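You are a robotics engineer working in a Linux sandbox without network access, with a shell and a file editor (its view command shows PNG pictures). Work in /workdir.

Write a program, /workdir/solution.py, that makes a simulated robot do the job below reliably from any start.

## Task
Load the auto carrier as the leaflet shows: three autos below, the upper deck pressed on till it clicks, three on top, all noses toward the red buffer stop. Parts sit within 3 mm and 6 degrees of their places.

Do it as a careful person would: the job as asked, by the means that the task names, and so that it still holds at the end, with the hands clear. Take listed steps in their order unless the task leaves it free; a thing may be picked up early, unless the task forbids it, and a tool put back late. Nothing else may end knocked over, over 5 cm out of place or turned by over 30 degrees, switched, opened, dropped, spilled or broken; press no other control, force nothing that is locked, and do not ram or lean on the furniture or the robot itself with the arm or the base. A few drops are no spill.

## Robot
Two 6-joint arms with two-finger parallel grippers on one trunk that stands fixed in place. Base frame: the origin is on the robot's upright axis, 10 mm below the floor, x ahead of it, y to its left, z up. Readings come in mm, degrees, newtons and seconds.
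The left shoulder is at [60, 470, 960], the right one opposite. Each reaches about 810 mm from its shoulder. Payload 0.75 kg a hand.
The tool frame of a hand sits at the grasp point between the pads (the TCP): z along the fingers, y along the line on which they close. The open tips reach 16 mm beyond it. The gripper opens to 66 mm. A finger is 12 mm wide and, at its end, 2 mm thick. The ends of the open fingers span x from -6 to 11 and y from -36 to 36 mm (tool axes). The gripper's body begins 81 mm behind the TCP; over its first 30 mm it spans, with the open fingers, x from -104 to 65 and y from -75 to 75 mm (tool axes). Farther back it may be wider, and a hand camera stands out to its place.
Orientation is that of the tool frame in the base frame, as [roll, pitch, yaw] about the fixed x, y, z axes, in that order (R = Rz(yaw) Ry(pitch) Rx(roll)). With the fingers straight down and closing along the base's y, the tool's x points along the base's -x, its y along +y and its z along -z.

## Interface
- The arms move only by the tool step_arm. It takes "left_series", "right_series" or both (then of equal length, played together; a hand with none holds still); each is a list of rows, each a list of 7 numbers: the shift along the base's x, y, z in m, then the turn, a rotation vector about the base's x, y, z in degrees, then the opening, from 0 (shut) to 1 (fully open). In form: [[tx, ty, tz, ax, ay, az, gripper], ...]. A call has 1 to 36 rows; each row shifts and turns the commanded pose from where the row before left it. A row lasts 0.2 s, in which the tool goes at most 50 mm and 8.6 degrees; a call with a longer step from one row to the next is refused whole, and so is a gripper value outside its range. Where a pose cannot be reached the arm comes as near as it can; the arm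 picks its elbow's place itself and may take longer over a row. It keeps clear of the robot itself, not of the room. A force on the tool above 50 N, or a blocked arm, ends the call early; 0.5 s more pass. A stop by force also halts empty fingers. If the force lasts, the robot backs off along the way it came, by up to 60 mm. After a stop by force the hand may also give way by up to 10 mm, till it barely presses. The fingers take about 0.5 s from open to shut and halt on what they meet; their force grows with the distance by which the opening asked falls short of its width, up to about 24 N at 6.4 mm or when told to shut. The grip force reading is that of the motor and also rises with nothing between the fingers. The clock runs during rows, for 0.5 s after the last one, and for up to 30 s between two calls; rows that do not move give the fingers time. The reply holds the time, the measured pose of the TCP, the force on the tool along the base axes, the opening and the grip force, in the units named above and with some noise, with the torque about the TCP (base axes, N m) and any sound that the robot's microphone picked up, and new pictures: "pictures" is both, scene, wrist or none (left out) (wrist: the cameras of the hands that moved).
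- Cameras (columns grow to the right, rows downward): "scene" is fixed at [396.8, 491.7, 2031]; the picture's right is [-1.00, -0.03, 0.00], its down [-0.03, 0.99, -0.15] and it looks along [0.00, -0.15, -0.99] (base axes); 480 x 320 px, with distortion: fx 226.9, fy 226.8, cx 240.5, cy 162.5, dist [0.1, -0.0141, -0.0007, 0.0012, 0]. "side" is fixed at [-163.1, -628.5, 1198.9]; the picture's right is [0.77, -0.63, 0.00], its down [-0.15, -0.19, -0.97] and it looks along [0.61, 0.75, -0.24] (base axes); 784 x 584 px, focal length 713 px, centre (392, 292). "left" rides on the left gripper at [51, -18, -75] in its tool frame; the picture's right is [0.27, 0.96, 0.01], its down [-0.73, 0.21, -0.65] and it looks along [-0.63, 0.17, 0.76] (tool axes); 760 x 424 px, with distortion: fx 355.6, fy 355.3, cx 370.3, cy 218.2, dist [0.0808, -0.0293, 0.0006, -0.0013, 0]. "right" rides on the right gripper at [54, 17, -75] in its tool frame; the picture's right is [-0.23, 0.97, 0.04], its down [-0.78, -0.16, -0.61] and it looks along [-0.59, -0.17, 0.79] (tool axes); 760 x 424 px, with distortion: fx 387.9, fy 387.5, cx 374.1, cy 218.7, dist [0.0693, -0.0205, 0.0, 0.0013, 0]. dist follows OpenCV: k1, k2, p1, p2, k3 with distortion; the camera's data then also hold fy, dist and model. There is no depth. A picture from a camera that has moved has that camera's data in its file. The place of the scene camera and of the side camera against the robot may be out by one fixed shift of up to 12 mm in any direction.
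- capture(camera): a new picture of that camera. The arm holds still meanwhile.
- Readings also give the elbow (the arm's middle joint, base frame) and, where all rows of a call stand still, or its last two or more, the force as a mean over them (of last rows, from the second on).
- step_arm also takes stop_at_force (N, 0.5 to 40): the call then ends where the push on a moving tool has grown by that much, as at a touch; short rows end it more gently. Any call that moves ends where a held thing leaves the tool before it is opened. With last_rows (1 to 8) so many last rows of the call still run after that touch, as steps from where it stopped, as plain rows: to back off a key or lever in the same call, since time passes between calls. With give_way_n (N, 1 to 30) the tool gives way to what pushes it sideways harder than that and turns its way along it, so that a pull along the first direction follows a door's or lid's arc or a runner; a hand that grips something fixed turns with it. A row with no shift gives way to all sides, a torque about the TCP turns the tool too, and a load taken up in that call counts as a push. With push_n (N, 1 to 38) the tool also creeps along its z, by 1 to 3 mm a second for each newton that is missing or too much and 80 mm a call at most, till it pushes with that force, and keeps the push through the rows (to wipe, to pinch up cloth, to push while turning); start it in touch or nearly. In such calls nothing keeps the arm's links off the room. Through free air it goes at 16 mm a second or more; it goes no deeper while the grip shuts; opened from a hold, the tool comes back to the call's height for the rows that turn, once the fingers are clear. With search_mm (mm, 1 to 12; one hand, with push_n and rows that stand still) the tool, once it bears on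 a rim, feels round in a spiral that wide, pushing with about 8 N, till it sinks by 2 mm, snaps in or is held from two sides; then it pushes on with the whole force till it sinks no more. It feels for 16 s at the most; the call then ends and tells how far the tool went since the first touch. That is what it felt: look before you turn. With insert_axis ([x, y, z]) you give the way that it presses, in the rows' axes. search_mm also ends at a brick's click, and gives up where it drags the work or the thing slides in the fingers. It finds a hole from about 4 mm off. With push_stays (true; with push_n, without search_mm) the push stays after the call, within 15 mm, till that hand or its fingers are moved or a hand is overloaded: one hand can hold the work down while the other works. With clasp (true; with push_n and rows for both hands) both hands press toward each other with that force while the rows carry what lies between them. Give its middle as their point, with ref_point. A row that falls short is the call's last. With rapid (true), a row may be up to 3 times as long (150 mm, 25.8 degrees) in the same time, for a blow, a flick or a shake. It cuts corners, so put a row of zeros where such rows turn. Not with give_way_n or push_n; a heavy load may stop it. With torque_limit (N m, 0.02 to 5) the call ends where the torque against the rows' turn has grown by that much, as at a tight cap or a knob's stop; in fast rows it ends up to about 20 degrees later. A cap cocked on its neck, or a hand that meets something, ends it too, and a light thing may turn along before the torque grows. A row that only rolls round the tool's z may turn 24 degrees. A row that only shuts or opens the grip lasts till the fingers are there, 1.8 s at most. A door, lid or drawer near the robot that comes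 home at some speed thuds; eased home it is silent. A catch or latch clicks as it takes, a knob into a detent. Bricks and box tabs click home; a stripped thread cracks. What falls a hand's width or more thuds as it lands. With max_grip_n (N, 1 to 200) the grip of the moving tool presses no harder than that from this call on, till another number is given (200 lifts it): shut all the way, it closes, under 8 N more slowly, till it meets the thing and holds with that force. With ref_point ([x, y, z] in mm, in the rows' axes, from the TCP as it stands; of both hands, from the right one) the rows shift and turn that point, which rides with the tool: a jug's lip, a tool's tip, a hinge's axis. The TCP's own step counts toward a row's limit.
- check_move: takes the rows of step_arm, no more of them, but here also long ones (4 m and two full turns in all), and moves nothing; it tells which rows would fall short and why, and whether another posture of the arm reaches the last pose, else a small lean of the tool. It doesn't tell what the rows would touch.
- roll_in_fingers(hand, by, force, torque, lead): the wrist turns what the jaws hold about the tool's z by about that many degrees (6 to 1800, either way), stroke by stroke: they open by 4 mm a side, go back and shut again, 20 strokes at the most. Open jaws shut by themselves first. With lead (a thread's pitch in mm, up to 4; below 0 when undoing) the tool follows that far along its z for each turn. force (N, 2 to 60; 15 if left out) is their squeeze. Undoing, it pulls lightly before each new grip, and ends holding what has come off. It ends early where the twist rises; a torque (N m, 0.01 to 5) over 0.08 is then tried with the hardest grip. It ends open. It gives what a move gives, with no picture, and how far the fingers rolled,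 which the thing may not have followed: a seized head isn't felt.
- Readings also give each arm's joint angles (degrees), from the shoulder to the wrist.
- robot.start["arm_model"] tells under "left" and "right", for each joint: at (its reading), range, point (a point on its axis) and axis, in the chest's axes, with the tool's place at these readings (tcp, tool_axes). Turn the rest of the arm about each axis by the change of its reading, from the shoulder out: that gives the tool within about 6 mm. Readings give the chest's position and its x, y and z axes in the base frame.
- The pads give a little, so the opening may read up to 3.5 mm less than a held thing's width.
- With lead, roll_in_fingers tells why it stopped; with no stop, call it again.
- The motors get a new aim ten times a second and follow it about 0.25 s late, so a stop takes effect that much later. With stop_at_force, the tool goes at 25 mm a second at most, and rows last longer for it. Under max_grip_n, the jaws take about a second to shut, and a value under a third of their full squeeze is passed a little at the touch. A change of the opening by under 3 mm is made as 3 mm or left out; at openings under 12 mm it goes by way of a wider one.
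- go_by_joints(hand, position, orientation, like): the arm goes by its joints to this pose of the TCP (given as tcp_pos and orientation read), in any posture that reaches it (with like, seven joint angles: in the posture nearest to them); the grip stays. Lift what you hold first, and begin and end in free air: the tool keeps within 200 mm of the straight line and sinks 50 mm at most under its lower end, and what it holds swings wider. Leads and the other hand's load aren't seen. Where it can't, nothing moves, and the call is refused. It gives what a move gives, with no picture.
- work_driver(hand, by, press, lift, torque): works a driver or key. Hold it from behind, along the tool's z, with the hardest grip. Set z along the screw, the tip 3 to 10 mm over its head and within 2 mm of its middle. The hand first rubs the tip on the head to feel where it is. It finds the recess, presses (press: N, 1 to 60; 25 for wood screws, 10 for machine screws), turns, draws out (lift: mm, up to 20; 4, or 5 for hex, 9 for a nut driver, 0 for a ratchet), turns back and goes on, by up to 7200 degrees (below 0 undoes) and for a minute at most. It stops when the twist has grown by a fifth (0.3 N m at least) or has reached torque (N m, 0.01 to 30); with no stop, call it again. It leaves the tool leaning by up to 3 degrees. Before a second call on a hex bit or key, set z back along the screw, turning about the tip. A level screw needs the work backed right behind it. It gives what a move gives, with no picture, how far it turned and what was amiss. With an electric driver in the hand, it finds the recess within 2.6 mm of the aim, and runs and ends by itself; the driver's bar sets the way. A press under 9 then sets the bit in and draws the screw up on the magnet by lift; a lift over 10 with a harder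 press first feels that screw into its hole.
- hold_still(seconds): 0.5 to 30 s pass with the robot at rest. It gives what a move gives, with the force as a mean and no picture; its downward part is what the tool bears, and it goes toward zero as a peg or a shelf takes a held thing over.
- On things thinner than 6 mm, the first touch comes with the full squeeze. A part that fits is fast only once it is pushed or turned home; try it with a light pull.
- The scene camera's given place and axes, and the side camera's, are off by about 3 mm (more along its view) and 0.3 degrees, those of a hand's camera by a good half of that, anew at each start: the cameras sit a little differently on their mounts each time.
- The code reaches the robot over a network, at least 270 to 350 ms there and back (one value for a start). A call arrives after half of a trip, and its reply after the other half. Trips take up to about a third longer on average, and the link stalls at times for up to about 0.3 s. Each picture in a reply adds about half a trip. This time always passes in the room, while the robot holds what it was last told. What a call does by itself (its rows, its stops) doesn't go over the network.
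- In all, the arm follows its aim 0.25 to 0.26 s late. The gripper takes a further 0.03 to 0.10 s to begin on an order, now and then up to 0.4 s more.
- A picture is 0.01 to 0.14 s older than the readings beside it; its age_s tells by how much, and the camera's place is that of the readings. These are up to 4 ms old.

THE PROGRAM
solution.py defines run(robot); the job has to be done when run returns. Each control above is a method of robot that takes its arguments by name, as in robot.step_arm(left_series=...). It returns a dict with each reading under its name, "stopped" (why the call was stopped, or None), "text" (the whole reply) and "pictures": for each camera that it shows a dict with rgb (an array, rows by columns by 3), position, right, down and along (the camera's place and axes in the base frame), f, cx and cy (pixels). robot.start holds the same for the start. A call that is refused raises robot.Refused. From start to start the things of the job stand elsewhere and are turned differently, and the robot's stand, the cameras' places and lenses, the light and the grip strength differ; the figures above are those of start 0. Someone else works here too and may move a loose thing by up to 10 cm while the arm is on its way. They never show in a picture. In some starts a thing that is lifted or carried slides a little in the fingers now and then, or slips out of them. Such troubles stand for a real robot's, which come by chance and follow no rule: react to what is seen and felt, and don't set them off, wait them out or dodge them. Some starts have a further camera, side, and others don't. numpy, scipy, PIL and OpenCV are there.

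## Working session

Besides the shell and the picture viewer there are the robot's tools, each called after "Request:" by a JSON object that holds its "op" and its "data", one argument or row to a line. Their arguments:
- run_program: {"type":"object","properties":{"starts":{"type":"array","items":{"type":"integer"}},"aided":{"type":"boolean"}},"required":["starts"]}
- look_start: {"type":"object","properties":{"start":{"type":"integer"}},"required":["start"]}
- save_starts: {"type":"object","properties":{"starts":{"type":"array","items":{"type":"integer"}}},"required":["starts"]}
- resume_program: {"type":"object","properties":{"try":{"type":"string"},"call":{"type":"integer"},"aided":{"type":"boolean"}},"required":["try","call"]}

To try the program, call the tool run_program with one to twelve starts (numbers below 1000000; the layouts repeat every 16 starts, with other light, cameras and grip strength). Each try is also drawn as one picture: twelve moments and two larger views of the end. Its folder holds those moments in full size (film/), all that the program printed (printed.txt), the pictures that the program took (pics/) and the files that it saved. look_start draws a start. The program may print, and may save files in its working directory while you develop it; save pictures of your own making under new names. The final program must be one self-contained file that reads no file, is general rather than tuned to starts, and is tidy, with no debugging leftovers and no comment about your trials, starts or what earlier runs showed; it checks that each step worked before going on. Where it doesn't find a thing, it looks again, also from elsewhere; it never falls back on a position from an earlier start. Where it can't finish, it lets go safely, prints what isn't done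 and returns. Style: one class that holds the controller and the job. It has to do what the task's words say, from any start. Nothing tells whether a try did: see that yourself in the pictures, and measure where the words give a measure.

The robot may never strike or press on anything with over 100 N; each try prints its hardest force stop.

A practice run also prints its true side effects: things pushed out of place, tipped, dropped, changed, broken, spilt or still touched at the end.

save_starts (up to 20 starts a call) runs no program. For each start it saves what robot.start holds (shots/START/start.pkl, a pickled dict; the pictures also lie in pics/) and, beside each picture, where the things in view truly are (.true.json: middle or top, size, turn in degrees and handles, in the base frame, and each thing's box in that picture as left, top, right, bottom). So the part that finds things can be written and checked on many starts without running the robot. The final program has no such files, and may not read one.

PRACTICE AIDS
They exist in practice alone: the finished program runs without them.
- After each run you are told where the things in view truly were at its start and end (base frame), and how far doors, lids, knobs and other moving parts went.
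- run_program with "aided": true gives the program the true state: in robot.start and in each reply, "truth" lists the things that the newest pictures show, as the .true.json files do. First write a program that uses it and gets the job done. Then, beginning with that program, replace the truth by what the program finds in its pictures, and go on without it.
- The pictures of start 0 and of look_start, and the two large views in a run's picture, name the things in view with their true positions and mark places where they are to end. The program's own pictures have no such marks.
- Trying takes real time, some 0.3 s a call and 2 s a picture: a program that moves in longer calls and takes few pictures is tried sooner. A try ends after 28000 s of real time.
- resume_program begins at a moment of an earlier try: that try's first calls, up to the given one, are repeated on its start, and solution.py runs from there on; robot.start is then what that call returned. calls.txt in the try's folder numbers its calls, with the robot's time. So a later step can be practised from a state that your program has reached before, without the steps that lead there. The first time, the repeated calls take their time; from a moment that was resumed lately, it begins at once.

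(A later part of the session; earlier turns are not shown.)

```bash
cd /workdir && sed -n 760,1045p dev/job.py
```

```text
        if found.score > 0.2:
            arm.hold = arm.hold @ change
            self.put(arm.held, T @ change)

    def let_go(self, arm):
        """Release the held part where it is, and draw the fingers clear of it."""
        arm.held = None
        self.set_opening(arm, arm.job.width + 9)
        T = self.tool(arm)
        way = (0, 0, 1) - T[2, 1] * T[:3, 1]
        self.drive(arm, raised(arm, shift(*32 * way / max(way[2], 0.3)) @ T, 0), pace=10)

    def lower(self, arm):
        """Lower the held part till it is felt to rest, and release it."""
        top = self.tool(arm)
        height = apply(top @ arm.hold, self.scale * BODIES[arm.held].spots)[:, 2].min() - self.table
        for depth in np.arange(height + 3, 6, -6)[::-1]:
            self.drive(arm, shift(z=-depth) @ top, pace=4, free=False)
            if gap(top, self.tool(arm))[2] > 2.2 - depth:
                break
        self.relax(arm)
        self.let_go(arm)

    def set_down(self, arm, spot):
        """Put the held part on the table or the board."""
        name = arm.held
        self.travel(arm, shift(z=29) @ spot @ inv(arm.hold))
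        self.check_hold(self.snap(arm))
        self.drive(arm, shift(z=10) @ spot @ inv(arm.hold))
        self.lower(arm)
        if arm.job.side:
            self.forget(name)

    def lay_aside(self, arm):
        """Put the held part on a free spot, or else back where it was taken."""
        for limit, (_, spot) in product((8, 30), self.free_spots(arm, arm.held)):
            for job in self.plan(arm, arm.held, self.takes(arm, arm.held), [spot], limit):
                return self.set_down(arm, job.poses[1])
        return self.set_down(arm, arm.job.poses[0])

    def hold_out(self, arm, spot):
        """Bring the held part to a pose in the air."""
        self.travel(arm, spot @ inv(arm.hold))
        self.check_hold(self.snap(arm))
        self.drive(arm, spot @ inv(arm.hold))

    def follow(self, view, name):
        """A part's pose by a picture that may show too little of it for a fit. Its paints must then be in place."""
        T = self.sight(view, name)
        if T is None:
            T = self.things[name].pose
            if agreement(view, BODIES[name], self.in_view(view, T), self.unhidden(view, name, T)) < 0.34:
                self.forget(name)
                raise RuntimeError(f"the {name} is not where it was")
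        return T

    def inspect(self, name, taken):
        """A close picture of a part that has been touched, in which it is found again."""
        view = self.look(self.left, self.spots(name), 165 if name in AUTOS else 220, taken)
        if self.sight(view, name, 130) is None:
            self.forget(name)
            raise RuntimeError(f"the {title(name)} is not where it was put")
        return view

    def place(self, arm, hover):
        """Release the held part at a pose just above its seat, which is given in the frame of its base."""
        name, base = arm.held, self.base(arm.held)
        sink = 1.8 if name in AUTOS else 0.5

        def above(B, height):
            return shift(z=height) @ B @ hover @ inv(arm.hold)

        def miss(B):
            ends = np.array([(side * (17 if name in AUTOS else 108) * self.scale, 0, 0) for side in (1, -1)])
            off = apply(inv(B @ hover) @ self.tool(arm) @ arm.hold, ends) - ends
            note("  miss", off.ravel())  #DEV
            return np.abs(off[:, :2]).max(0)

        self.placed.append(name)
        B = self.things[base].pose
        if name in AUTOS:
            self.travel(arm, raised(arm, above(B, 27), 0))
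            view = self.snap(arm)
        else:
            asides = [(z / 50 + abs(y) / 80, above(B, z) @ shift(x, y))
                      for x, y, z in product((0, -30), (-90, -65, 65, 90), (37, 60, 90))]
            view = self.vantage(arm, self.spots(base), [aside for aside in asides if akin(arm, aside[1], above(B, 0))])
        self.check_hold(view)
        B = self.follow(view, base)
        self.drive(arm, above(B, 25), above(B, 10))
        for attempt in range(8):
            if not self.settle(arm, above(B, 4.5 - sink), (1, 0.6, 1.5, 1, 1, 0.6)):
                raise RuntimeError(f"something keeps the {title(name)} from its seat")
            view = self.snap(arm)
            self.check_hold(view)
            B = self.follow(view, base) if name in AUTOS else B
            tolerance = np.multiply((1.6 if name in AUTOS else 1.2, 1), 1 + attempt / 8)
            if np.all(miss(B) < tolerance) or attempt == 7:
                self.drive(arm, above(B, -sink), pace=4, free=False)
                if np.all(miss(B) < tolerance) or self.clicked and name == "deck":
                    break
                if name == "deck" and miss(B).max() > 3.5:
                    self.nudge(base)
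                    raise RuntimeError("the deck has dragged on the carrier")
        self.let_go(arm)
        self.nudge(base)

    def press_deck(self):
        """Push on the middle of the deck with shut fingers, harder and harder, till it clicks."""
        arm, deck = self.left, self.things["deck"].pose
        ways = [Record(cost=(lean / 3) ** 2, grip=hand_pose((0, 0, DECK_FLOOR * self.scale), flip, lean),
                       side=0, lift=0, opening=0, poses=[]) for flip in (0, 180) for lean in range(-15, 16, 5)]
        for way in self.plan(arm, "deck", ways, [deck])[:1]:
            self.travel(arm, raised(arm, shift(z=45) @ deck @ way.grip, 0))
            touch = self.follow(self.snap(arm), "deck") @ way.grip
            arm.opening = 0
            self.drive(arm, shift(z=20) @ touch, pace=8)
            if not self.settle(arm, shift(z=7) @ touch, (3, 2, 3, 3, 3, 3)):
                raise RuntimeError("something keeps the fingers from the deck")
            for force in (8, 16, 23, 30, 35, 38):
                self.send(arm, [np.zeros(6)] * 10, push_n=force)
                note("push", force, gap(touch, self.tool(arm)))  #DEV
                if self.clicked:
                    break
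            arm.command = arm.command @ shift(z=7 + force)
            doubt_play(arm)
            self.drive(arm, shift(z=30) @ touch, pace=8)

    # ------------------------------------------------------------- steps

    def stray(self, name):
        """By how many tolerances a part is off its seat; at least two while it has not been seen there.

        The tolerances lie well within the job's, and widen a little for a part that was placed again.
        """
        thing, target = self.things[name], self.things[self.base(name)].pose @ self.seat(name)
        if name in (self.left.held, self.right.held):
            return np.inf
        if name in AUTOS:
            body, tolerance = shift(z=6), (2.6, 2.6, 12, 7, 4, 2.7)
        else:
            body, tolerance = shift(z=DECK_FLOOR), (3.3, 3.3, 3, 6, 1.3, 0.75)
            target = facing(target, thing.pose) @ shift(z=UNPRESSED)
        T, target = thing.pose @ body, target @ body
        off = twist(inv(target) @ (slid(T, thing.sightings[-1].eye, target[2, 3]) if thing.sightings else T))
        off[2] = T[2, 3] - target[2, 3]
        if norm(off[:3]) < 30 and thing.sightings: note("seated?", name, off)  #DEV
        leeway = min(0.92 + 0.08 * self.placed.count(name), 1.3)
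        return max(norm(off / tolerance) / leeway, 0 if thing.sightings else 2)

    def seated(self, name):
        """Whether a part is in its seat. While that is in doubt, pictures from other sides decide."""
        views = []
        while 1 < (stray := self.stray(name)) < 5 and len(views) < 3:
            view = self.inspect(name, views)
            if name in AUTOS:
                self.follow(view, self.base(name))
        return stray <= 1

    def advance(self, name):
        """Take a part one stage nearer to its seat. The left arm loads; the right one brings things to it.

        A part that has just been brought is loaded from where it is, even if that is awkward.
        Before the deck goes on, and after a placing was broken off, the autos already on the base must be in place.
        """
        (left, right), base = self.arms, self.base(name)
        B = self.things[base].pose
        target = B @ self.seat(name) @ shift(z=HOVER)
        takes = {arm.hand: self.takes(arm, name) for arm in self.arms}
        helper = min(self.arms, key=lambda arm: (not arm.held, takes[arm.hand][0].cost if takes[arm.hand] else np.inf))
        relayed = name in AUTOS or self.side(name)
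        direct, detour = [], []
        if not self.side(name) and right.held not in AUTOS:
            direct = self.plan(left, name, takes["left"], [target] if name in AUTOS else [target, target @ turn(z=180)])
        if not direct or direct[0].cost > 6 and not (left.held or right.held or name == self.brought):
            if not relayed:
                helper, detour = right, [] if left.held else self.plan_handover()
            elif not direct or helper is right:
                detour = self.plan_relay(helper, name, target)
        if not direct + detour:
            if name not in (left.held, right.held):
                self.forget(name)
            raise RuntimeError(f"there is no way to take the {title(name)}")
        arm, job = (helper, detour[0]) if detour else (left, direct[0])
        to_check = [auto for auto in self.order if auto in self.riders(base, B)] if arm.held or name == "deck" else []
        if not arm.held:
            self.pick(arm, name, job)
        if detour:
            (self.set_down if relayed else self.hold_out)(arm, job.poses[1])
            self.brought = name
        elif all(auto in self.things and self.seated(auto) for auto in to_check):
            self.place(arm, inv(B) @ job.poses[1])
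        else:
            self.lay_aside(arm)
            self.load_level(to_check)

    def attempt(self, step, *arguments):
        """What a step reports, or None if it meets with a setback."""
        try:
            return step(*arguments)
        except (*TROUBLES, self.robot.Refused) as setback:
            note("SETBACK", setback if isinstance(setback, RuntimeError) else traceback.format_exc())  #DEV
            print(f"Setback: {setback}.")
            self.upset = True
            self.setbacks += 1
            self.brought = None
            return None

    def persist(self, step, tries, failure):
        """Repeat a step till it reports that its aim is reached."""
        for _ in range(tries):
            keep(self)  #DEV
            if self.attempt(step):
                self.setbacks = 0
                return
        raise TimeoutError(failure)

    def load(self, name):
        """Bring a part into its seat, from wherever it is."""
        def step():
            self.locate(self.base(name))
            self.locate(name)
            return name == "deck" and self.clicked or self.seated(name) or self.advance(name)

        self.persist(step, 14, f"the {title(name)} could not be put in its place")
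        self.loaded.add(name)

    def load_level(self, names):
        """Load these autos, and see that all of them are still in their bays."""
        for _ in range(6):
            for name in names:
                self.load(name)
            if all(self.things[name].sightings for name in names):
                return
        raise TimeoutError(f"the autos do not stay in their bays on the {self.base(names[0])}")

    def fit_deck(self):
        """Set the deck into its sockets and press it home. From then on the carrier goes where the deck goes."""
        def step():
            self.load("deck")
            self.loaded.remove("deck")
            self.press_deck()
            self.put("deck", self.things["deck"].pose, NUDGED if self.clicked else (5,) * 6)
            self.inspect("deck", [])
            if not self.clicked:
                self.advance("deck")
            return self.clicked

        self.clicked = False
        self.persist(step, 5, "the deck does not click into place")
        self.loaded.add("carrier")
        self.put("deck", facing(self.things["deck"].pose, self.things["carrier"].pose), (2, 2, 2, 1, 1, 1))

    def work(self):
        steps = ["the autos below", "the upper deck", "the autos on top"]
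        try:
            self.order = self.read_leaflet()
            self.survey_table()
            self.load_level(self.order[:3])
            steps.pop(0)
            self.fit_deck()
            steps.pop(0)
            self.load_level(self.order[3:])
            print("The carrier is loaded.")
        except (*TROUBLES, TimeoutError, self.robot.Refused) as failure:
            note(traceback.format_exc())  #DEV
            print(f"Stopped, as {failure}. Not done: {', '.join(steps)}.")
        for arm in self.arms:
            self.withdraw(arm)

    def withdraw(self, arm):
        """Put down whatever the hand still holds, and take it clear."""
        for put_down in (self.lay_aside, self.lower):
            if arm.held:
                self.attempt(put_down, arm)
        self.attempt(self.open_wide, arm)
        self.attempt(self.park, arm)


def run(robot):
    AutoLoader(robot).work()
```

```bash
cd /workdir; cat dev/arms.py
```

```text
from leaflet import *
# ---- BEGIN
# ------------------------------------------------------------------ arms

JOINTS = [0, 1, 3, 4, 5, 6]
OPEN = 66.0
TIP = np.array([3.0, 0.0, 16.1])
WRIST = 200.0
REACH = 588.0
FINGER = [[(8.0, 0.0, 16.1), (-2.0, 0.0, 16.1), (8.0, 1.8, 16.1), (-2.0, 1.8, 16.1)],
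          [(14.9, 2.4, -8.9), (-10.6, 2.4, -8.9), (13.0, 12.9, -8.9), (-8.8, 12.9, -8.9)],
          [(24, 5, -42), (-22, 5, -42), (19, 36, -46), (-19, 36, -46)],
          [(15, 1, -100), (-15, 1, -100), (19, 44, -100), (-19, 44, -100)]]
GRIPPER = [across((25, 60, -81), (-25, 60, -81), (40, 70, -130), (-40, 70, -130), (45, 45, -240), (-45, 45, -240)),
           across((66, 42, -61), (70, 42, -90), (25, 42, -70), (45, 42, -130)),
           across((-106, 24, -102), (-60, 24, -93), (-106, 24, -140), (-30, 24, -140))]


def fingers(opening):
    """Both fingers in the tool's frame, piece by piece from the tips on."""
    return Record(solids=[np.array([(x, side * (opening / 2 + y), z) for x, y, z in near + far])
                          for near, far in zip(FINGER, FINGER[1:]) for side in (1, -1)])


@cache
def bulk(name, size):
    """The room that a part of this scale takes up, or a hand with this opening."""
    if name == "hand":
        blocks = GRIPPER + fingers(size).solids
    elif name == "carrier":
        blocks = size * np.array([slab(0, 0, 150, 35, -33, -19), slab(0, 0, 135, 18.3, -19, 3.8)])
    else:
        x, y, z = size * np.abs(BODIES[name].spots).max(0)
        blocks = [slab(0, 0, x, y, 0, z)]
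    return shape([("tyre", block) for block in blocks])


def distance(one, A, other, B):
    """About how far apart two bodies are at these poses; below zero where they overlap."""
    def outside(points, body):
        return np.maximum.reduceat(points @ body.planes[:, :3].T + body.planes[:, 3], body.first, axis=1).min()

    T = inv(B) @ A
    return min(outside(apply(T, one.spots[::3]), other), outside(apply(inv(T), other.spots[::3]), one))


def tips(T):
    return apply(T, TIP)


def hand_pose(place, yaw=0.0, lean=0.0):
    """The tool's pose with its fingertips here. Leaning turns the camera toward straight down."""
    return pose(place, (0, 0, yaw)) @ turn(y=180 + lean) @ shift(*-TIP)


def read_pose(reply, hand):
    T = shift(*reply[hand + "_tcp_pos"])
    T[:3, :3] = Rotation.from_euler("xyz", reply[hand + "_orientation"], degrees=True).as_matrix()
    return T


def frame(place, directions):
    """The pose with this place and, nearly, these three axes."""
    return pose(place, Rotation.from_matrix(np.transpose(directions)).as_rotvec(degrees=True))


def camera_pose(picture):
    return frame(picture["position"], [picture["right"], picture["down"], picture["along"]])


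def new_arm(hand, start):
    """An arm's geometry and state.

    offsets and mount_errors tell how the true joints and the true camera differ from their
    readings. play holds what lies between a command and the readings that it leads to: a fixed
    shift, a fixed turn, each joint's sag and each joint's dead band.
    """
    model = start["arm_model"][hand]
    chest = frame(start["chest position"], start["chest axes"])
    points = apply(chest, model["point"])[JOINTS]
    directions = np.array(model["axis"])[JOINTS] @ chest[:3, :3].T
    directions /= norm(directions)[:, None]
    screws = np.zeros((6, 4, 4))
    screws[:, :3, :3] = np.cross(np.eye(3), directions[:, None])
    screws[:, :3, 3] = np.cross(points, directions)
    home = np.array(model["at"])[JOINTS]
    tool = read_pose(start, hand)
    mount = inv(tool) @ camera_pose(start["pictures"][hand])
    return Record(hand=hand, points=points, directions=directions, screws=screws, home=home,
                  limits=np.array(model["range"])[JOINTS], tool=chest @ frame(model["tcp"], model["tool_axes"]),
                  mount=mount, true_mount=mount, mount_errors=[], offsets=np.zeros(6), joints=home, command=tool,
                  play=np.array([0, 0, 8, 0, 0, 0, 0, 1.1, 0.2, 0, 0.2, 0, 0.3, 0.7, 0.4, 0.15, 0.06, 0.38]),
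                  play_doubt=np.diag(np.square([2, 2, 5, 1, 1, 1, 0.1, 0.15, 0.7, 0.2, 0.3, 0.2,
                                                0.06, 0.14, 0.08, 0.03, 0.01, 0.08])),
                  opening=OPEN, width=start[hand + "_gripper_width"], held=None, hold=None, job=None,
                  parked=False, lens=develop(start["pictures"][hand]))


def forward(arm, joints):
    """The tool's pose at these joint angles, and its shift and turn for a degree of each joint."""
    angles = np.radians(joints - arm.home)[:, None, None]
    chain = np.eye(4) + np.sin(angles) * arm.screws + (1 - np.cos(angles)) * arm.screws @ arm.screws
    for i in range(1, 6):
        chain[i] = chain[i - 1] @ chain[i]
    T = chain[5] @ arm.tool
    directions = np.einsum("nij,nj->ni", chain[:, :3, :3], arm.directions)
    points = np.einsum("nij,nj->ni", chain[:, :3, :3], arm.points) + chain[:, :3, 3]
    return T, np.hstack([np.radians(np.cross(directions, T[:3, 3] - points)), directions]).T


def backward(arm, T, joints):
    """The joint angles, near the given ones, that bring the tool nearest to a pose."""
    for _ in range(25):
        now, J = forward(arm, joints)
        step = np.linalg.solve(J.T @ J + 1e-3 * np.eye(6), J.T @ gap(now, T))
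        size = np.abs(step).max()
        joints = joints + step * 20 / max(size, 20)
        if size < 0.02:
            break
    return joints


def stretch(arm, T):
    """How far the wrist is from the shoulder."""
    return norm(apply(T, (0, 0, -WRIST)) - arm.points[1])


def raised(arm, T, height):
    """The pose T with the fingertips at least this high, drawn toward the shoulder as far as it must be."""
    T = shift(z=max(height - tips(T)[2], 0)) @ T
    x, y, z = apply(T, (0, 0, -WRIST)) - arm.points[1]
    excess = max(1 - np.sqrt(max(REACH ** 2 - z ** 2, 0)) / np.hypot(x, y), 0)
    return shift(-excess * x, -excess * y) @ T


def posture(arm, T, roomy=False):
    """The joint angles for a pose, with the elbow up and the wrist bent down; None if there are none.

    A roomy posture leaves the joints room for corrections. Any other may fall a little short at their limits.
    """
    if not 240 + 20 * roomy < stretch(arm, T) < REACH + 10 - 9 * roomy:
        return None
    x, y, _ = apply(T, (0, 0, -WRIST)) - arm.points[1]
    swing = np.degrees(np.arctan2(y, x)) * arm.directions[0, 2]
    joints = backward(arm, T, np.array([swing, 25, 75, 0, 80, (swing + heading(T)) % 360 - 180]))
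    joints = (joints + 180) % 360 - 180
    low, high = arm.limits.T + arm.offsets
    inside = np.all(np.minimum(joints - low, high - joints) > ((5, 5, 5, 5, 5, 11) if roomy else -3))
    bent = joints[4] > 8 + 11 * roomy and abs(joints[3]) < 90 - 9 * roomy
    if inside and bent and norm(gap(forward(arm, joints)[0], T)) < 0.1:
        return np.clip(joints, low + 1, high - 1)
    return None


def akin(arm, A, B):
    """Whether the arm gets from near one pose to another without swinging a joint round."""
    first, last = posture(arm, raised(arm, A, 0)), posture(arm, B)
    return first is not None and last is not None and np.abs(last - first).max() < 55


def between(arm, first, last, pace):
    """Joint angles along the tool's straight way from one posture to another, without the first."""
    a, b = forward(arm, first)[0][:3, 3], forward(arm, last)[0][:3, 3]
    count = 1 + int(max(norm(b - a) / pace, np.abs(last - first).max() / 7))
    way = []
    for part in np.arange(1, count) / count:
        joints = first + part * (last - first)
        T = forward(arm, joints)[0]
        T[:3, 3] = a + part * (b - a)
        way.append(backward(arm, T, joints) if stretch(arm, T) < REACH + 10 else joints)
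    return way + [last]


def loading(arm, joints):
    """How much of its usual sag and dead band each joint has: the shoulder's grow as the arm reaches out."""
    wrist = apply(forward(arm, joints)[0], (0, 0, -WRIST)) - arm.points[1]
    return np.array([1, 0.2 + norm(wrist[:2]) / 500, 1, 1, 1, 1])


def command_for(arm, joints, sense):
    """The command after which the joints rest at these readings, if each comes from this side."""
    T = forward(arm, joints + loading(arm, joints) * (sense * arm.play[12:] - arm.play[6:12]))[0]
    return shift(*-arm.play[:3]) @ T @ turn(*-arm.play[3:6])


def learn_play(arm, went, travel):
    """A Kalman step on an arm's play, from where the last command has left the joints."""
    T, J = forward(arm, arm.joints)
    back, load = inv(J), loading(arm, arm.joints)
    band = load * arm.play[12:]
    lag = back @ gap(command_for(arm, arm.joints, 0), arm.command)
    strain, moving = np.clip(lag / band, -1, 1), np.minimum(3 * np.abs(went), 1)
    sense = moving * np.sign(went) + 0.9 * (1 - moving) * strain
    stuck = 1 - np.maximum(moving, 0.8 * strain ** 2)
    surprise = sense * band - lag
    H = np.hstack([back[:, :3], back[:, 3:] @ T[:3, :3], np.diag(load), -np.diag(sense * load)])
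    noise = np.diag(np.square([0.11, 0.3, 0.14, 0.14, 0.27, 0.1]) + 1.3 * stuck * band ** 2)
    noise += back * np.repeat([2.5, 0.2], 3) @ back.T
    drift = np.square([0.02, 0.075, 0.04, 0.075, 0.055, 0.05]) * min(travel / 30 + 0.02, 2)
    P = arm.play_doubt + np.diag(np.r_[np.repeat([0.45, 0.001], 3), drift, np.zeros(6)])
    if surprise @ np.linalg.solve(H @ P @ H.T + noise, surprise) > 20:
        P[:6, :6] += np.diag(np.square([10, 10, 10, 2, 2, 2]))
    gain = P @ H.T @ inv(H @ P @ H.T + noise)
    arm.play = arm.play + gain @ surprise
    arm.play[12:] = np.maximum(arm.play[12:], 0.03)
    arm.play_doubt = P - gain @ H @ P


def doubt_play(arm):
    """Trust what has been learnt of an arm's play less, since something has pushed on the hand."""
    arm.play_doubt[:6, :6] += np.diag(np.square([8, 8, 10, 1, 1, 1]))


def learn_mount(arm, view):
    """Find how the camera truly sits on its hand, from where a picture shows the open fingertips."""
    ends = shape([("tyre", corners) for corners in fingers(arm.width).solids[:2]])
    found = fit(view, ends, inv(arm.mount), (2, 2, 2.5, 0.15, 0.15, 0.15), view.clear, (26, 14, 6, 3, 3))
    arm.mount_errors.append(twist(inv(found.pose @ arm.mount)))
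    error = np.median(arm.mount_errors, 0)
    arm.true_mount = arm.mount @ pose(error[:3], error[3:])


def true_camera(arm, joints):
    """The hand camera's true pose at these joint readings, with the tool's pose and Jacobian."""
    tool, J = forward(arm, joints + arm.offsets)
    return tool @ arm.true_mount, tool, J
```

```bash
cd /workdir && ls runs/031_start111 runs/031_start111/film && wc -l runs/031_start111/calls.txt && sed -n 1,20p runs/031_start111/calls.txt | cut -c1-200 && ls runs/031_start111/pics | grep png | tr '\n' ' '
```

```text
runs/031_start111:
calls.txt
film
film.png
pics
printed.txt
solution.py

runs/031_start111/film:
00_0s.png
01_56s.png
02_97s.png
03_149s.png
04_186s.png
05_273s.png
06_352s.png
07_503s.png
08_623s.png
09_877s.png
10_1025s.png
11_1170s.png
487 runs/031_start111/calls.txt
1 1.3 s step_arm
2 4.0 s step_arm
3 4.2 s capture
4 8.2 s step_arm
5 8.5 s capture
6 13.3 s step_arm
7 13.6 s capture
8 17.3 s step_arm
9 17.6 s capture
10 23.5 s step_arm
11 23.8 s capture
12 28.2 s step_arm
13 28.5 s capture
14 33.3 s step_arm
15 36.1 s step_arm
16 36.4 s capture
17 44.3 s step_arm
18 44.6 s capture
19 55.6 s step_arm
20 55.9 s capture
000_left.png 000_right.png 000_scene.png 000_side.png 003_left.png 006_left.png 009_left.png 011_left.png 014_left.png 016_left.png 020_left.png 023_left.png 026_left.png 028_left.png 032_right.png 035_right.png 038_right.png 041_right.png 044_right.png 047_right.png 049_right.png 057_right.png 069_left.png 071_left.png 077_left.png 080_left.png 086_left.png 088_left.png 091_left.png 096_left.png 101_left.png 106_left.png 110_right.png 112_right.png 115_right.png 122_right.png 132_left.png 134_left.png 141_left.png 147_left.png 153_left.png 155_left.png 157_left.png 161_right.png 163_right.png 168_right.png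 172_left.png 174_left.png 185_left.png 190_left.png 196_left.png 199_left.png 210_left.png 213_left.png 215_left.png 218_left.png 221_right.png 224_right.png 227_left.png 230_left.png 232_left.png 235_left.png 238_right.png 241_right.png 243_left.png 250_left.png 254_right.png 256_right.png 258_right.png 264_right.png 274_left.png 276_left.png 283_left.png 287_left.png 291_left.png 296_left.png 298_left.png 301_left.png 303_left.png 308_left.png 311_left.png 316_left.png 318_left.png 320_left.png 324_left.png 326_left.png 332_left.png 335_left.png 340_left.png 342_left.png 345_left.png 347_left.png 349_left.png 355_left.png 358_left.png 363_left.png 365_left.png 368_left.png 370_left.png 372_left.png 377_left.png 380_left.png 383_left.png 388_left.png 390_left.png 393_left.png 396_right.png 398_right.png 400_right.png 406_right.png 416_left.png 418_left.png 423_left.png 432_left.png 436_left.png 440_left.png 446_left.png 448_left.png 450_left.png 452_left.png 454_left.png 459_left.png 462_left.png 466_left.png 472_left.png 475_right.png 477_right.png 479_right.png 484_right.png 493_left.png 495_left.png 501_left.png 504_left.png 510_left.png 512_left.png 514_left.png 516_left.png 518_left.png 523_left.png 527_left.png 533_left.png 535_left.png 537_left.png 
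```

```bash
cd /workdir && cat exp/all.py; cat tools/build.py; cat tools/mont.py; cat tools/hist.py; cat tools/tap.py | head -80
```

```text
def print(*a):
    note('PRINT', *a)
    if not str(a[0]).startswith('Setback'): __import__('builtins').print(*a)
def main(robot):
    TAP.job = j = AutoLoader(robot)
    j.work()
# build.py final | dev [extra.py] [out]
import sys,re
def build(mode,extra=None):
    rd=lambda f:open('/workdir/'+f).read()
    head=rd('dev/head.py') if __import__('os').path.exists('/workdir/dev/head.py') else ''
    parts=[head+rd('dev/geom.py').split('# ---- BEGIN\n')[0].rstrip()]
    for f in ['geom','vision','models','leaflet','arms','job']:
        try: parts.append(rd(f'dev/{f}.py').split('# ---- BEGIN\n')[1].rstrip())
        except FileNotFoundError: pass
    s='\n\n\n'.join(parts)+'\n'
    if mode=='final': return ''.join(l for l in s.splitlines(True) if not l.rstrip().endswith('#DEV'))
    s+=rd('tools/tap.py')
    s+=rd(extra) if extra else '\nmain = run\n'
    return s+'\ndef run(robot): tapped(robot, main)\n'
if __name__=='__main__':
    open('/workdir/solution.py','w').write(build(sys.argv[1],*sys.argv[2:3]))
import sys,cv2,numpy as np
def mont(files,cols,out,scale=1.0):
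    ims=[cv2.imread(f) if isinstance(f,str) else f for f in files]
    ims=[cv2.resize(i,None,fx=scale,fy=scale,interpolation=cv2.INTER_AREA if scale<1 else cv2.INTER_CUBIC) for i in ims]
    h=max(i.shape[0] for i in ims);w=max(i.shape[1] for i in ims)
    rows=(len(ims)+cols-1)//cols
    M=np.zeros((rows*h,cols*w,3),np.uint8)
    for k,i in enumerate(ims):
        M[k//cols*h:k//cols*h+i.shape[0],k%cols*w:k%cols*w+i.shape[1]]=i
    cv2.imwrite(out,M)
if __name__=='__main__':
    mont(sys.argv[4:],int(sys.argv[2]),sys.argv[1],float(sys.argv[3]))
# hist.py RUN [from to]: true moves of things over a try
import sys,pickle,numpy as np
L=pickle.load(open(f'/workdir/runs/{sys.argv[1]}/log.pkl','rb'))
a,b=(int(x) for x in sys.argv[2:4]) if len(sys.argv)>3 else (0,9999)
last={}
for i,r in enumerate(L):
    for t in r.get('truth') or []:
        if 'yaw' not in t: continue
        v=np.r_[t['centre'],t['yaw'],t['tilt']]
        n=t['name']
        if n in last and np.abs(v-last[n]).max()>float(sys.argv[4] if len(sys.argv)>4 else 2):
            if a<=i<=b: print(i,n,last[n].astype(int).tolist(),'->',v.astype(int).tolist())
            last[n]=v
        last.setdefault(n,v)
# ---- BEGIN
import pickle, time, traceback
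NOTES = []
TAP = Record(calls=[], views=None, shots={}, states={})
def keep(j):
    lens = [vars(a).pop('lens') for a in j.arms]
    TAP.states[len(TAP.calls)] = pickle.dumps({k: v for k, v in vars(j).items() if k not in ('robot', 'rough', 'fits')})
    j.left.lens, j.right.lens = lens
np.set_printoptions(suppress=True, precision=2, linewidth=220)
def note(*a):
    NOTES.append('%d ' % len(TAP.calls) + ' '.join('%.2f' % x if isinstance(x, (float, np.floating)) else str(x) for x in a))
def shot(view):
    view.call = len(TAP.calls)
    TAP.shots[view.call] = (view.pose, view.fits)
    if TAP.views is not None: TAP.views.append(view)
def packed(reply):
    out = dict(reply); out['pictures'] = {}
    for k, v in (reply.get('pictures') or {}).items():
        j = cv2.imencode('.jpg', np.asarray(v['rgb'])[..., ::-1], [cv2.IMWRITE_JPEG_QUALITY, 96, cv2.IMWRITE_JPEG_SAMPLING_FACTOR, cv2.IMWRITE_JPEG_SAMPLING_FACTOR_444])[1]
        out['pictures'][k] = dict(v, rgb=j)
    return out
def unpacked(reply):
    return dict(reply, pictures={k: dict(v, rgb=np.ascontiguousarray(cv2.imdecode(v['rgb'], 1)[..., ::-1])) for k, v in reply['pictures'].items()})
class Tap:
    def __init__(s, robot):
        s.r = robot; s.Refused = robot.Refused; TAP.calls.clear(); NOTES.clear()
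        s.first = packed(robot.start); s.start = unpacked(s.first)
    def __getattr__(s, name):
        def call(**kw):
            rep = packed(getattr(s.r, name)(**kw)); rep['call'] = (name, kw); TAP.calls.append(rep)
            return unpacked(rep)
        return call
def tapped(robot, main):
    t = Tap(robot); t0 = time.time(); c0 = time.process_time()
    try: main(t)
    except Exception: print(traceback.format_exc()[-90:]); note(traceback.format_exc())
    finally:
        pickle.dump([t.first] + TAP.calls, open('log.pkl', 'wb')); pickle.dump((TAP.shots, TAP.states), open('dbg.pkl', 'wb')); open('notes.txt', 'w').write('\n'.join(NOTES) + '\n')
        print('calls', len(TAP.calls), 'pics', sum(bool(c['pictures']) for c in TAP.calls), 'real %.0f cpu %.0f' % (time.time() - t0, time.process_time() - c0))
```

```bash
cd /workdir && P=runs/031_start111/pics && python3 tools/mont.py view/a.png 3 0.7 $P/161_right.png $P/163_right.png $P/168_right.png $P/172_left.png $P/174_left.png $P/185_left.png $P/190_left.png $P/196_left.png $P/199_left.png $P/210_left.png $P/213_left.png $P/215_left.png && sed -n 140,200p runs/031_start111/calls.txt | tr '\n' ';'
```

```text
140 317.8 s capture;141 319.2 s step_arm;142 327.2 s step_arm;143 327.5 s capture;144 329.2 s step_arm;145 329.5 s capture;146 331.2 s step_arm;147 332.4 s step_arm;148 334.8 s step_arm;149 336.1 s step_arm;150 337.7 s step_arm;151 339.5 s step_arm;152 343.1 s step_arm;153 351.6 s step_arm;154 353.8 s step_arm;155 354.1 s capture;156 357.4 s step_arm;157 358.6 s step_arm;158 359.8 s step_arm;159 361.0 s step_arm;160 361.3 s capture;161 362.9 s step_arm;162 364.3 s step_arm;163 366.1 s step_arm;164 374.2 s step_arm;165 374.6 s capture;166 383.0 s step_arm;167 384.4 s step_arm;168 384.7 s capture;169 386.8 s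 step_arm;170 388.0 s step_arm;171 390.8 s step_arm;172 393.6 s step_arm;173 396.5 s step_arm;174 399.3 s step_arm;175 401.3 s step_arm;176 409.9 s step_arm;177 412.3 s step_arm;178 412.6 s capture;179 417.7 s step_arm;180 418.2 s capture;181 432.7 s step_arm;182 433.0 s capture;183 445.2 s step_arm;184 445.5 s capture;185 456.0 s step_arm;186 461.7 s step_arm;187 462.0 s capture;188 474.7 s step_arm;189 475.0 s capture;190 486.8 s step_arm;191 492.2 s step_arm;192 492.5 s capture;193 503.2 s step_arm;194 503.5 s capture;195 517.5 s step_arm;196 517.8 s capture;197 530.4 s step_arm;198 530.7 s capture;199 540.3 s step_arm;200 546.0 s step_arm;
```

View /workdir/view/a.png

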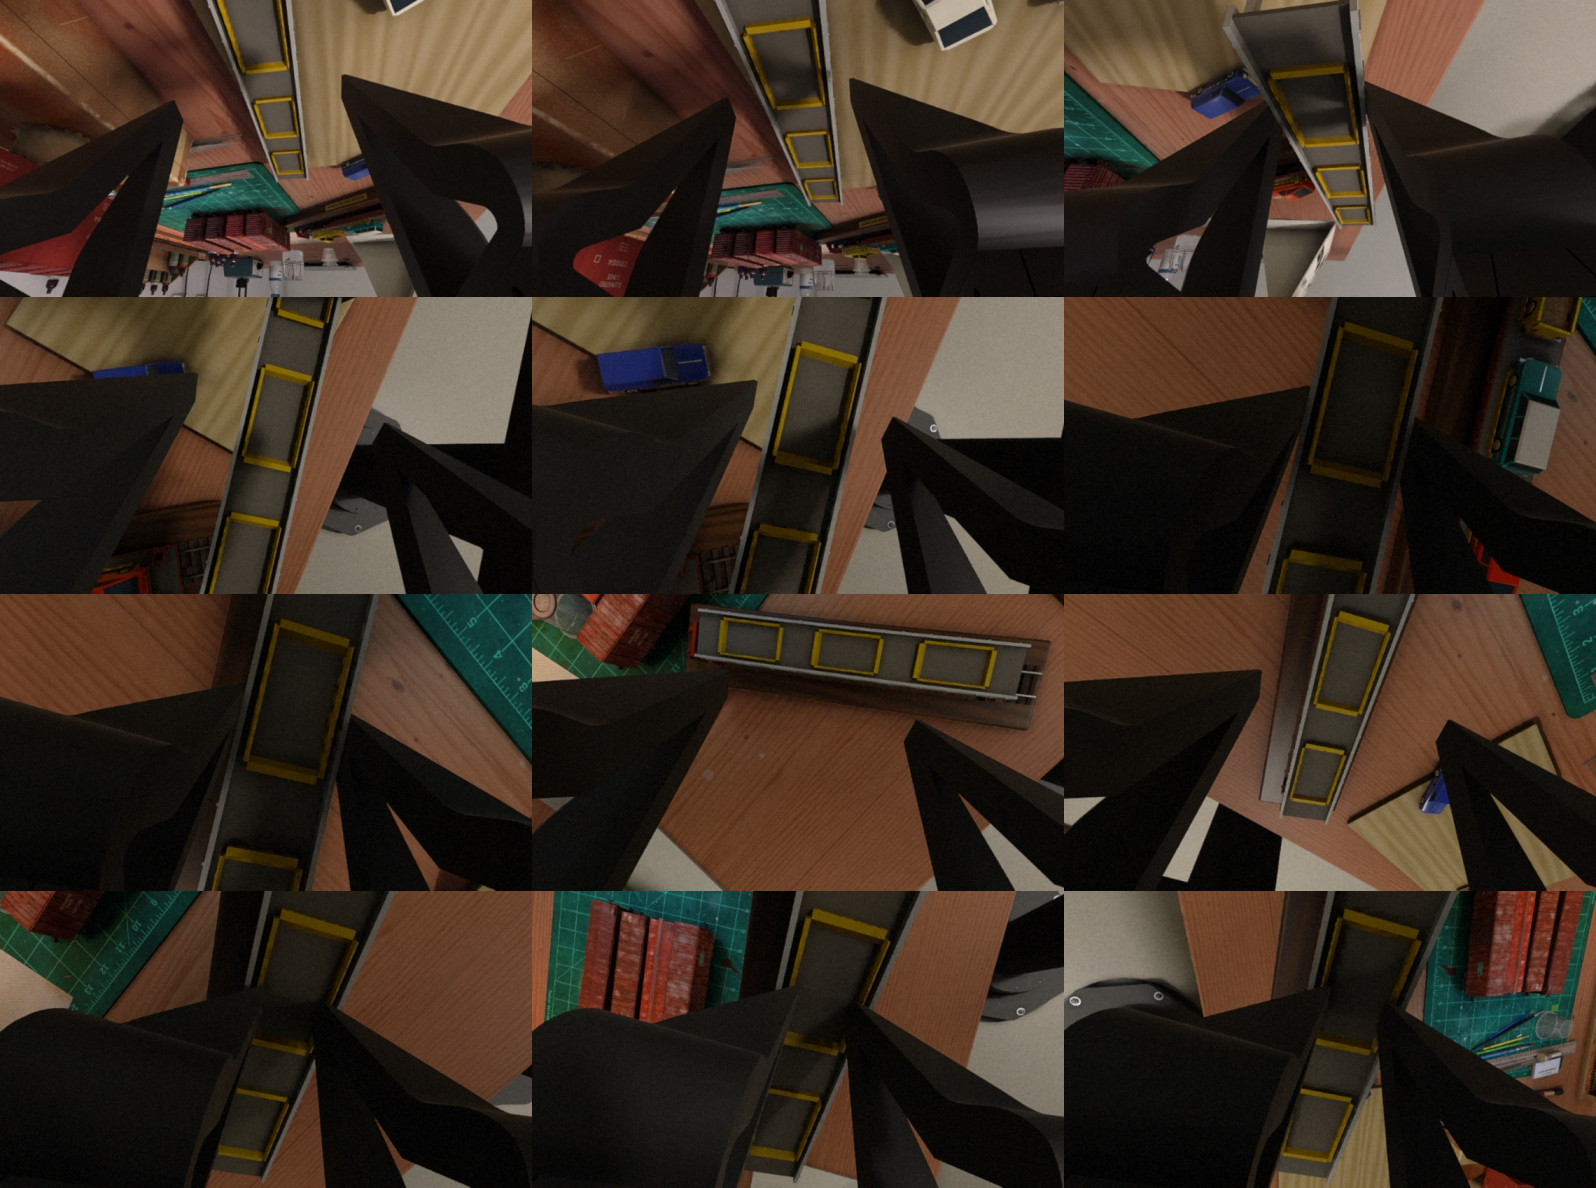

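View /workdir/runs/031_start114/film.png

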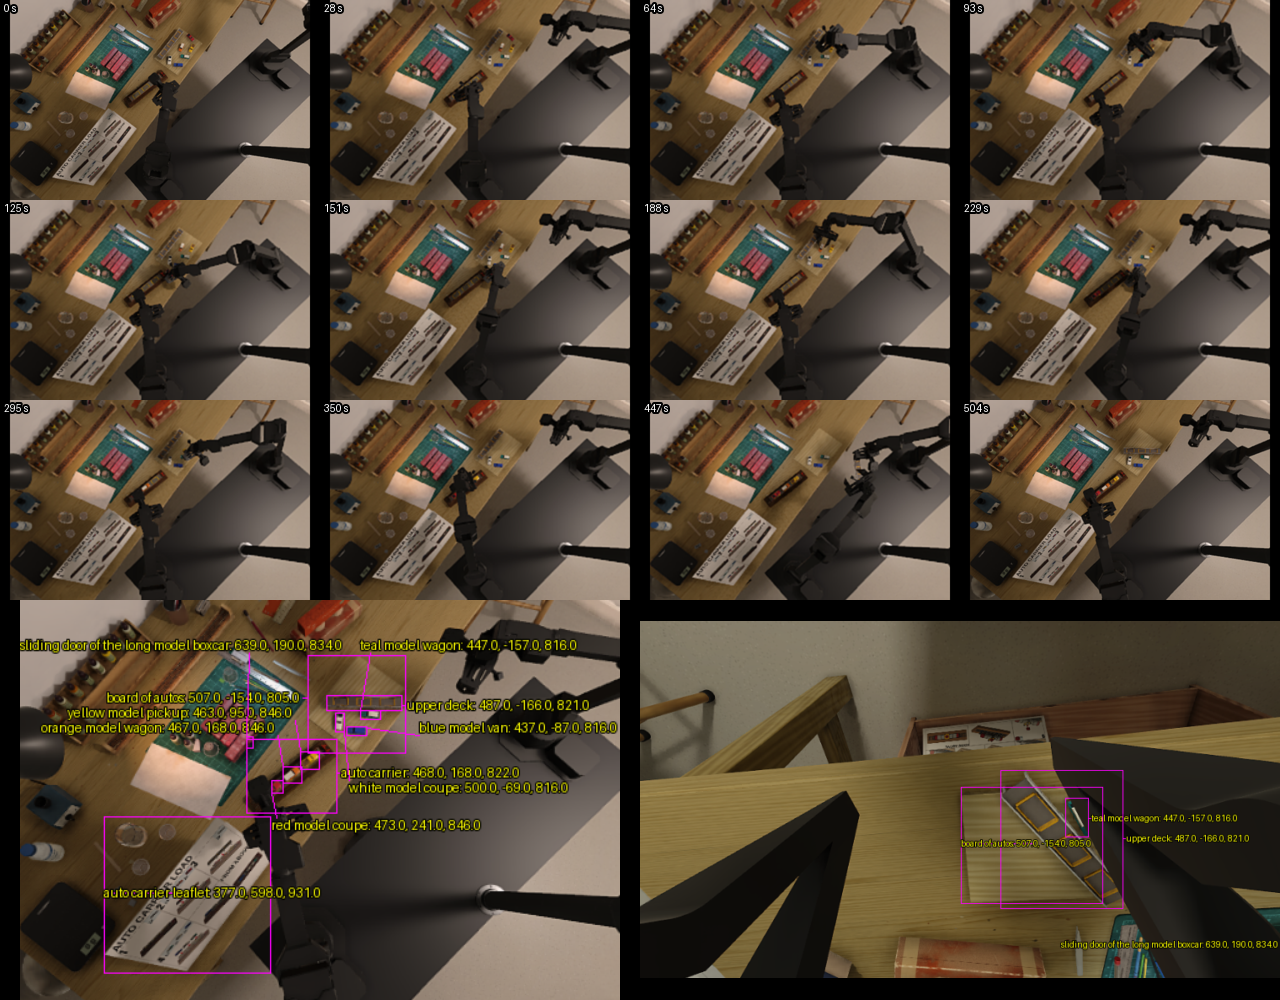

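View /workdir/runs/031_start104/film.png

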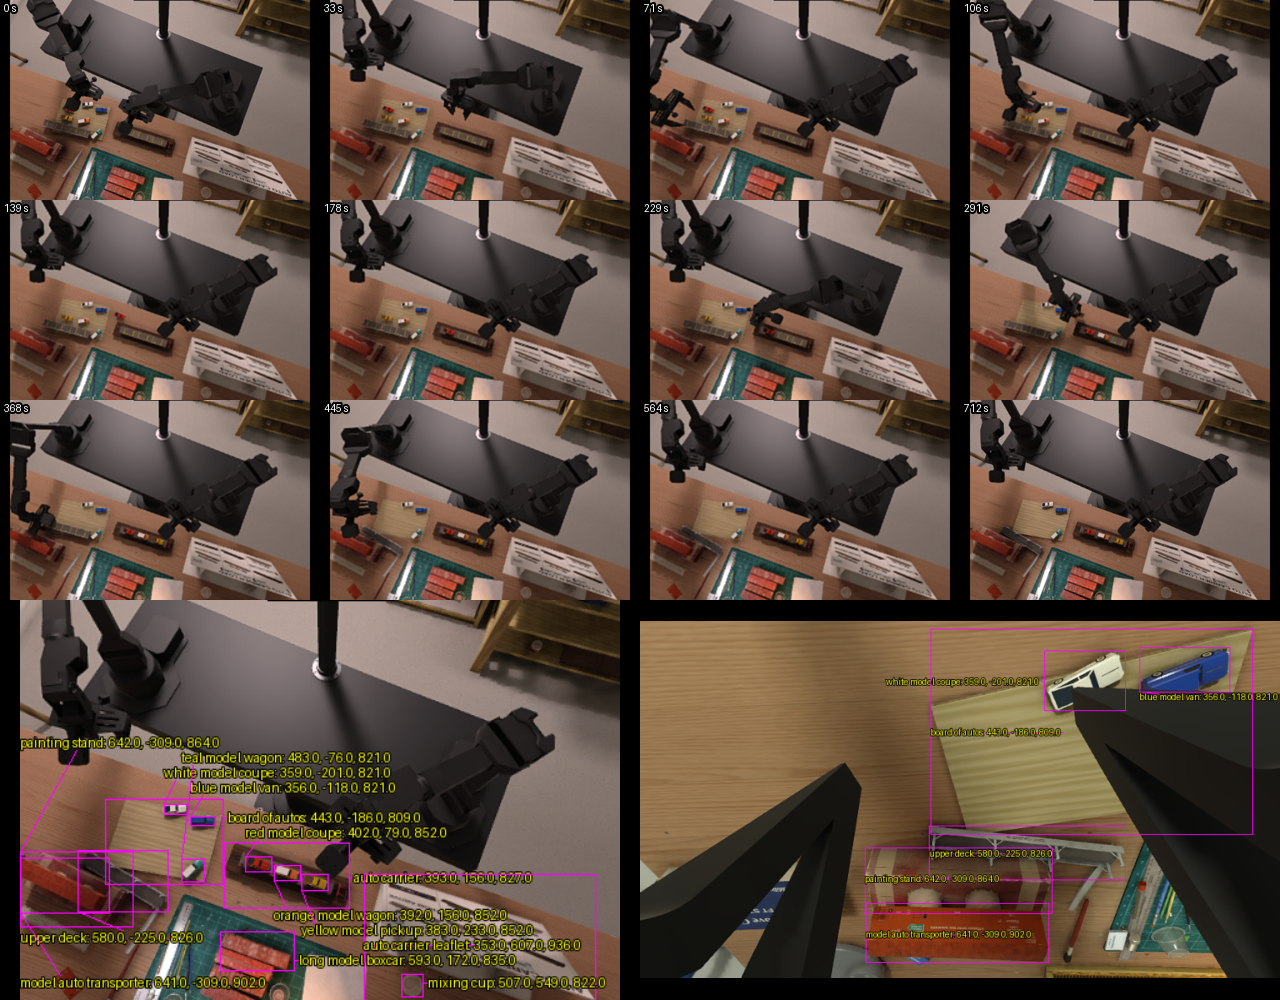

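```bash
cd /workdir && for s in 114 104; do echo == $s; cat runs/031_start$s/printed.txt; ls runs/031_start$s/pics | grep png | tail -32 | tr '\n' ' '; echo; tail -62 runs/031_start$s/calls.txt | tr '\n' ';'; echo; done
```

```text
== 114
Setback: the deck is not where it was.
Setback: the deck is not where it was.
Setback: the left arm was stopped on its way.
Setback: the deck is not where it was.
Setback: the right arm was stopped on its way.
Setback: the left hand has no free way.
Setback: the left hand has no free way.
Setback: the left hand has no free way.
Setback: the left hand has no free way.
Setback: the left hand has no free way.
Setback: the left hand has no free way.
Setback: the left hand has no free way.
Setback: the left hand has no free way.
Stopped, as the deck could not be put in its place. Not done: the upper deck, the autos on top.
085_right.png 087_right.png 089_right.png 096_right.png 106_left.png 108_left.png 116_left.png 121_left.png 126_left.png 130_right.png 133_right.png 135_right.png 142_right.png 152_left.png 154_left.png 163_left.png 168_left.png 173_left.png 178_left.png 185_left.png 191_left.png 193_left.png 195_left.png 198_right.png 201_right.png 206_right.png 209_left.png 212_left.png 215_right.png 220_left.png 226_right.png 228_right.png 
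138 347.5 s capture;139 348.9 s step_arm;140 350.1 s step_arm;141 351.3 s step_arm;142 351.6 s capture;143 353.0 s step_arm;144 354.2 s step_arm;145 355.4 s step_arm;146 356.7 s step_arm;147 356.9 s capture;148 358.4 s step_arm;149 359.6 s step_arm;150 360.8 s step_arm;151 362.0 s step_arm;152 363.2 s step_arm;153 364.4 s step_arm;154 364.7 s capture;155 366.1 s step_arm;156 367.7 s step_arm;157 369.6 s step_arm;158 371.5 s step_arm;159 371.8 s capture;160 374.3 s step_arm;161 374.6 s capture;162 376.9 s step_arm;163 377.2 s capture;164 382.4 s step_arm;165 386.9 s step_arm;166 387.2 s capture;167 389.1 s step_arm;168 389.4 s capture;169 391.2 s step_arm;170 392.4 s step_arm;171 395.0 s step_arm;172 398.3 s step_arm;173 398.6 s capture;174 400.0 s step_arm;175 407.5 s step_arm;176 407.8 s capture;177 416.7 s step_arm;178 417.0 s capture;179 426.1 s step_arm;180 430.9 s step_arm;181 431.2 s capture;182 447.4 s step_arm;183 450.8 s step_arm;184 453.8 s step_arm;185 454.1 s capture;186 464.7 s step_arm;187 475.9 s step_arm;188 478.1 s step_arm;189 482.9 s step_arm;190 483.1 s capture;191 490.6 s step_arm;192 490.9 s capture;193 493.1 s step_arm;194 495.2 s step_arm;195 496.6 s step_arm;196 497.8 s step_arm;197 499.4 s step_arm;198 501.2 s step_arm;199 504.3 s step_arm;
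== 104
Setback: the deck has slipped out of the fingers.
Setback: there is no way to take the deck.
Setback: there is no way to take the deck.
Setback: there is no way to take the deck.
Setback: there is no way to take the deck.
Setback: there is no way to take the deck.
Setback: there is no way to take the deck.
Setback: there is no way to take the deck.
Setback: there is no way to take the deck.
Setback: there is no way to take the deck.
Setback: there is no way to take the deck.
Setback: there is no way to take the deck.
Setback: there is no way to take the deck.
Setback: there is no way to take the deck.
Stopped, as the deck could not be put in its place. Not done: the upper deck, the autos on top.
167_left.png 169_left.png 172_left.png 175_right.png 177_right.png 186_right.png 189_right.png 192_left.png 196_right.png 199_left.png 203_right.png 206_left.png 210_right.png 213_left.png 216_right.png 220_left.png 223_right.png 227_left.png 230_right.png 233_left.png 237_right.png 240_left.png 243_right.png 247_left.png 250_right.png 253_left.png 257_right.png 260_left.png 263_right.png 267_left.png 270_right.png 273_left.png 
172 461.1 s capture;173 466.1 s step_arm;174 469.7 s step_arm;175 470.1 s capture;176 482.0 s step_arm;177 485.1 s step_arm;178 485.5 s capture;179 490.5 s step_arm;180 494.0 s step_arm;181 494.4 s capture;182 506.9 s step_arm;183 510.1 s step_arm;184 510.4 s capture;185 515.4 s step_arm;186 518.9 s step_arm;187 519.3 s capture;188 531.2 s step_arm;189 534.4 s step_arm;190 534.7 s capture;191 539.8 s step_arm;192 543.3 s step_arm;193 543.7 s capture;194 555.7 s step_arm;195 558.9 s step_arm;196 559.2 s capture;197 564.3 s step_arm;198 567.8 s step_arm;199 568.2 s capture;200 580.8 s step_arm;201 583.9 s step_arm;202 584.3 s capture;203 589.3 s step_arm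;204 592.8 s step_arm;205 593.2 s capture;206 605.4 s step_arm;207 608.5 s step_arm;208 608.9 s capture;209 614.0 s step_arm;210 617.5 s step_arm;211 617.8 s capture;212 630.2 s step_arm;213 633.3 s step_arm;214 633.6 s capture;215 638.6 s step_arm;216 642.1 s step_arm;217 642.5 s capture;218 654.7 s step_arm;219 657.8 s step_arm;220 658.1 s capture;221 663.2 s step_arm;222 666.7 s step_arm;223 667.1 s capture;224 679.4 s step_arm;225 682.5 s step_arm;226 682.9 s capture;227 687.8 s step_arm;228 691.4 s step_arm;229 691.7 s capture;230 703.7 s step_arm;231 706.8 s step_arm;232 707.1 s capture;233 712.2 s step_arm;
```

```bash
cd /workdir && P=runs/031_start114/pics && python3 tools/mont.py view/a.png 3 0.7 $P/198_right.png $P/201_right.png $P/206_right.png $P/209_left.png $P/212_left.png $P/215_right.png $P/220_left.png $P/226_right.png $P/228_right.png && P=runs/031_start104/pics && python3 tools/mont.py view/b.png 3 0.7 $P/175_right.png $P/177_right.png $P/186_right.png $P/189_right.png $P/192_left.png $P/196_right.png && sed -n 140,172p runs/031_start104/calls.txt | tr '\n' ';'
```

```text
140 345.5 s capture;141 348.1 s step_arm;142 348.5 s capture;143 353.3 s step_arm;144 358.0 s step_arm;145 358.4 s capture;146 360.4 s step_arm;147 360.7 s capture;148 362.5 s step_arm;149 363.8 s step_arm;150 365.1 s step_arm;151 367.7 s step_arm;152 370.5 s step_arm;153 379.1 s step_arm;154 380.6 s step_arm;155 381.0 s capture;156 396.0 s step_arm;157 396.4 s capture;158 408.0 s step_arm;159 411.2 s step_arm;160 411.5 s capture;161 416.6 s step_arm;162 420.1 s step_arm;163 420.5 s capture;164 433.0 s step_arm;165 436.2 s step_arm;166 436.6 s capture;167 441.6 s step_arm;168 445.1 s step_arm;169 445.5 s capture;170 457.6 s step_arm;171 460.7 s step_arm;172 461.1 s capture;
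```

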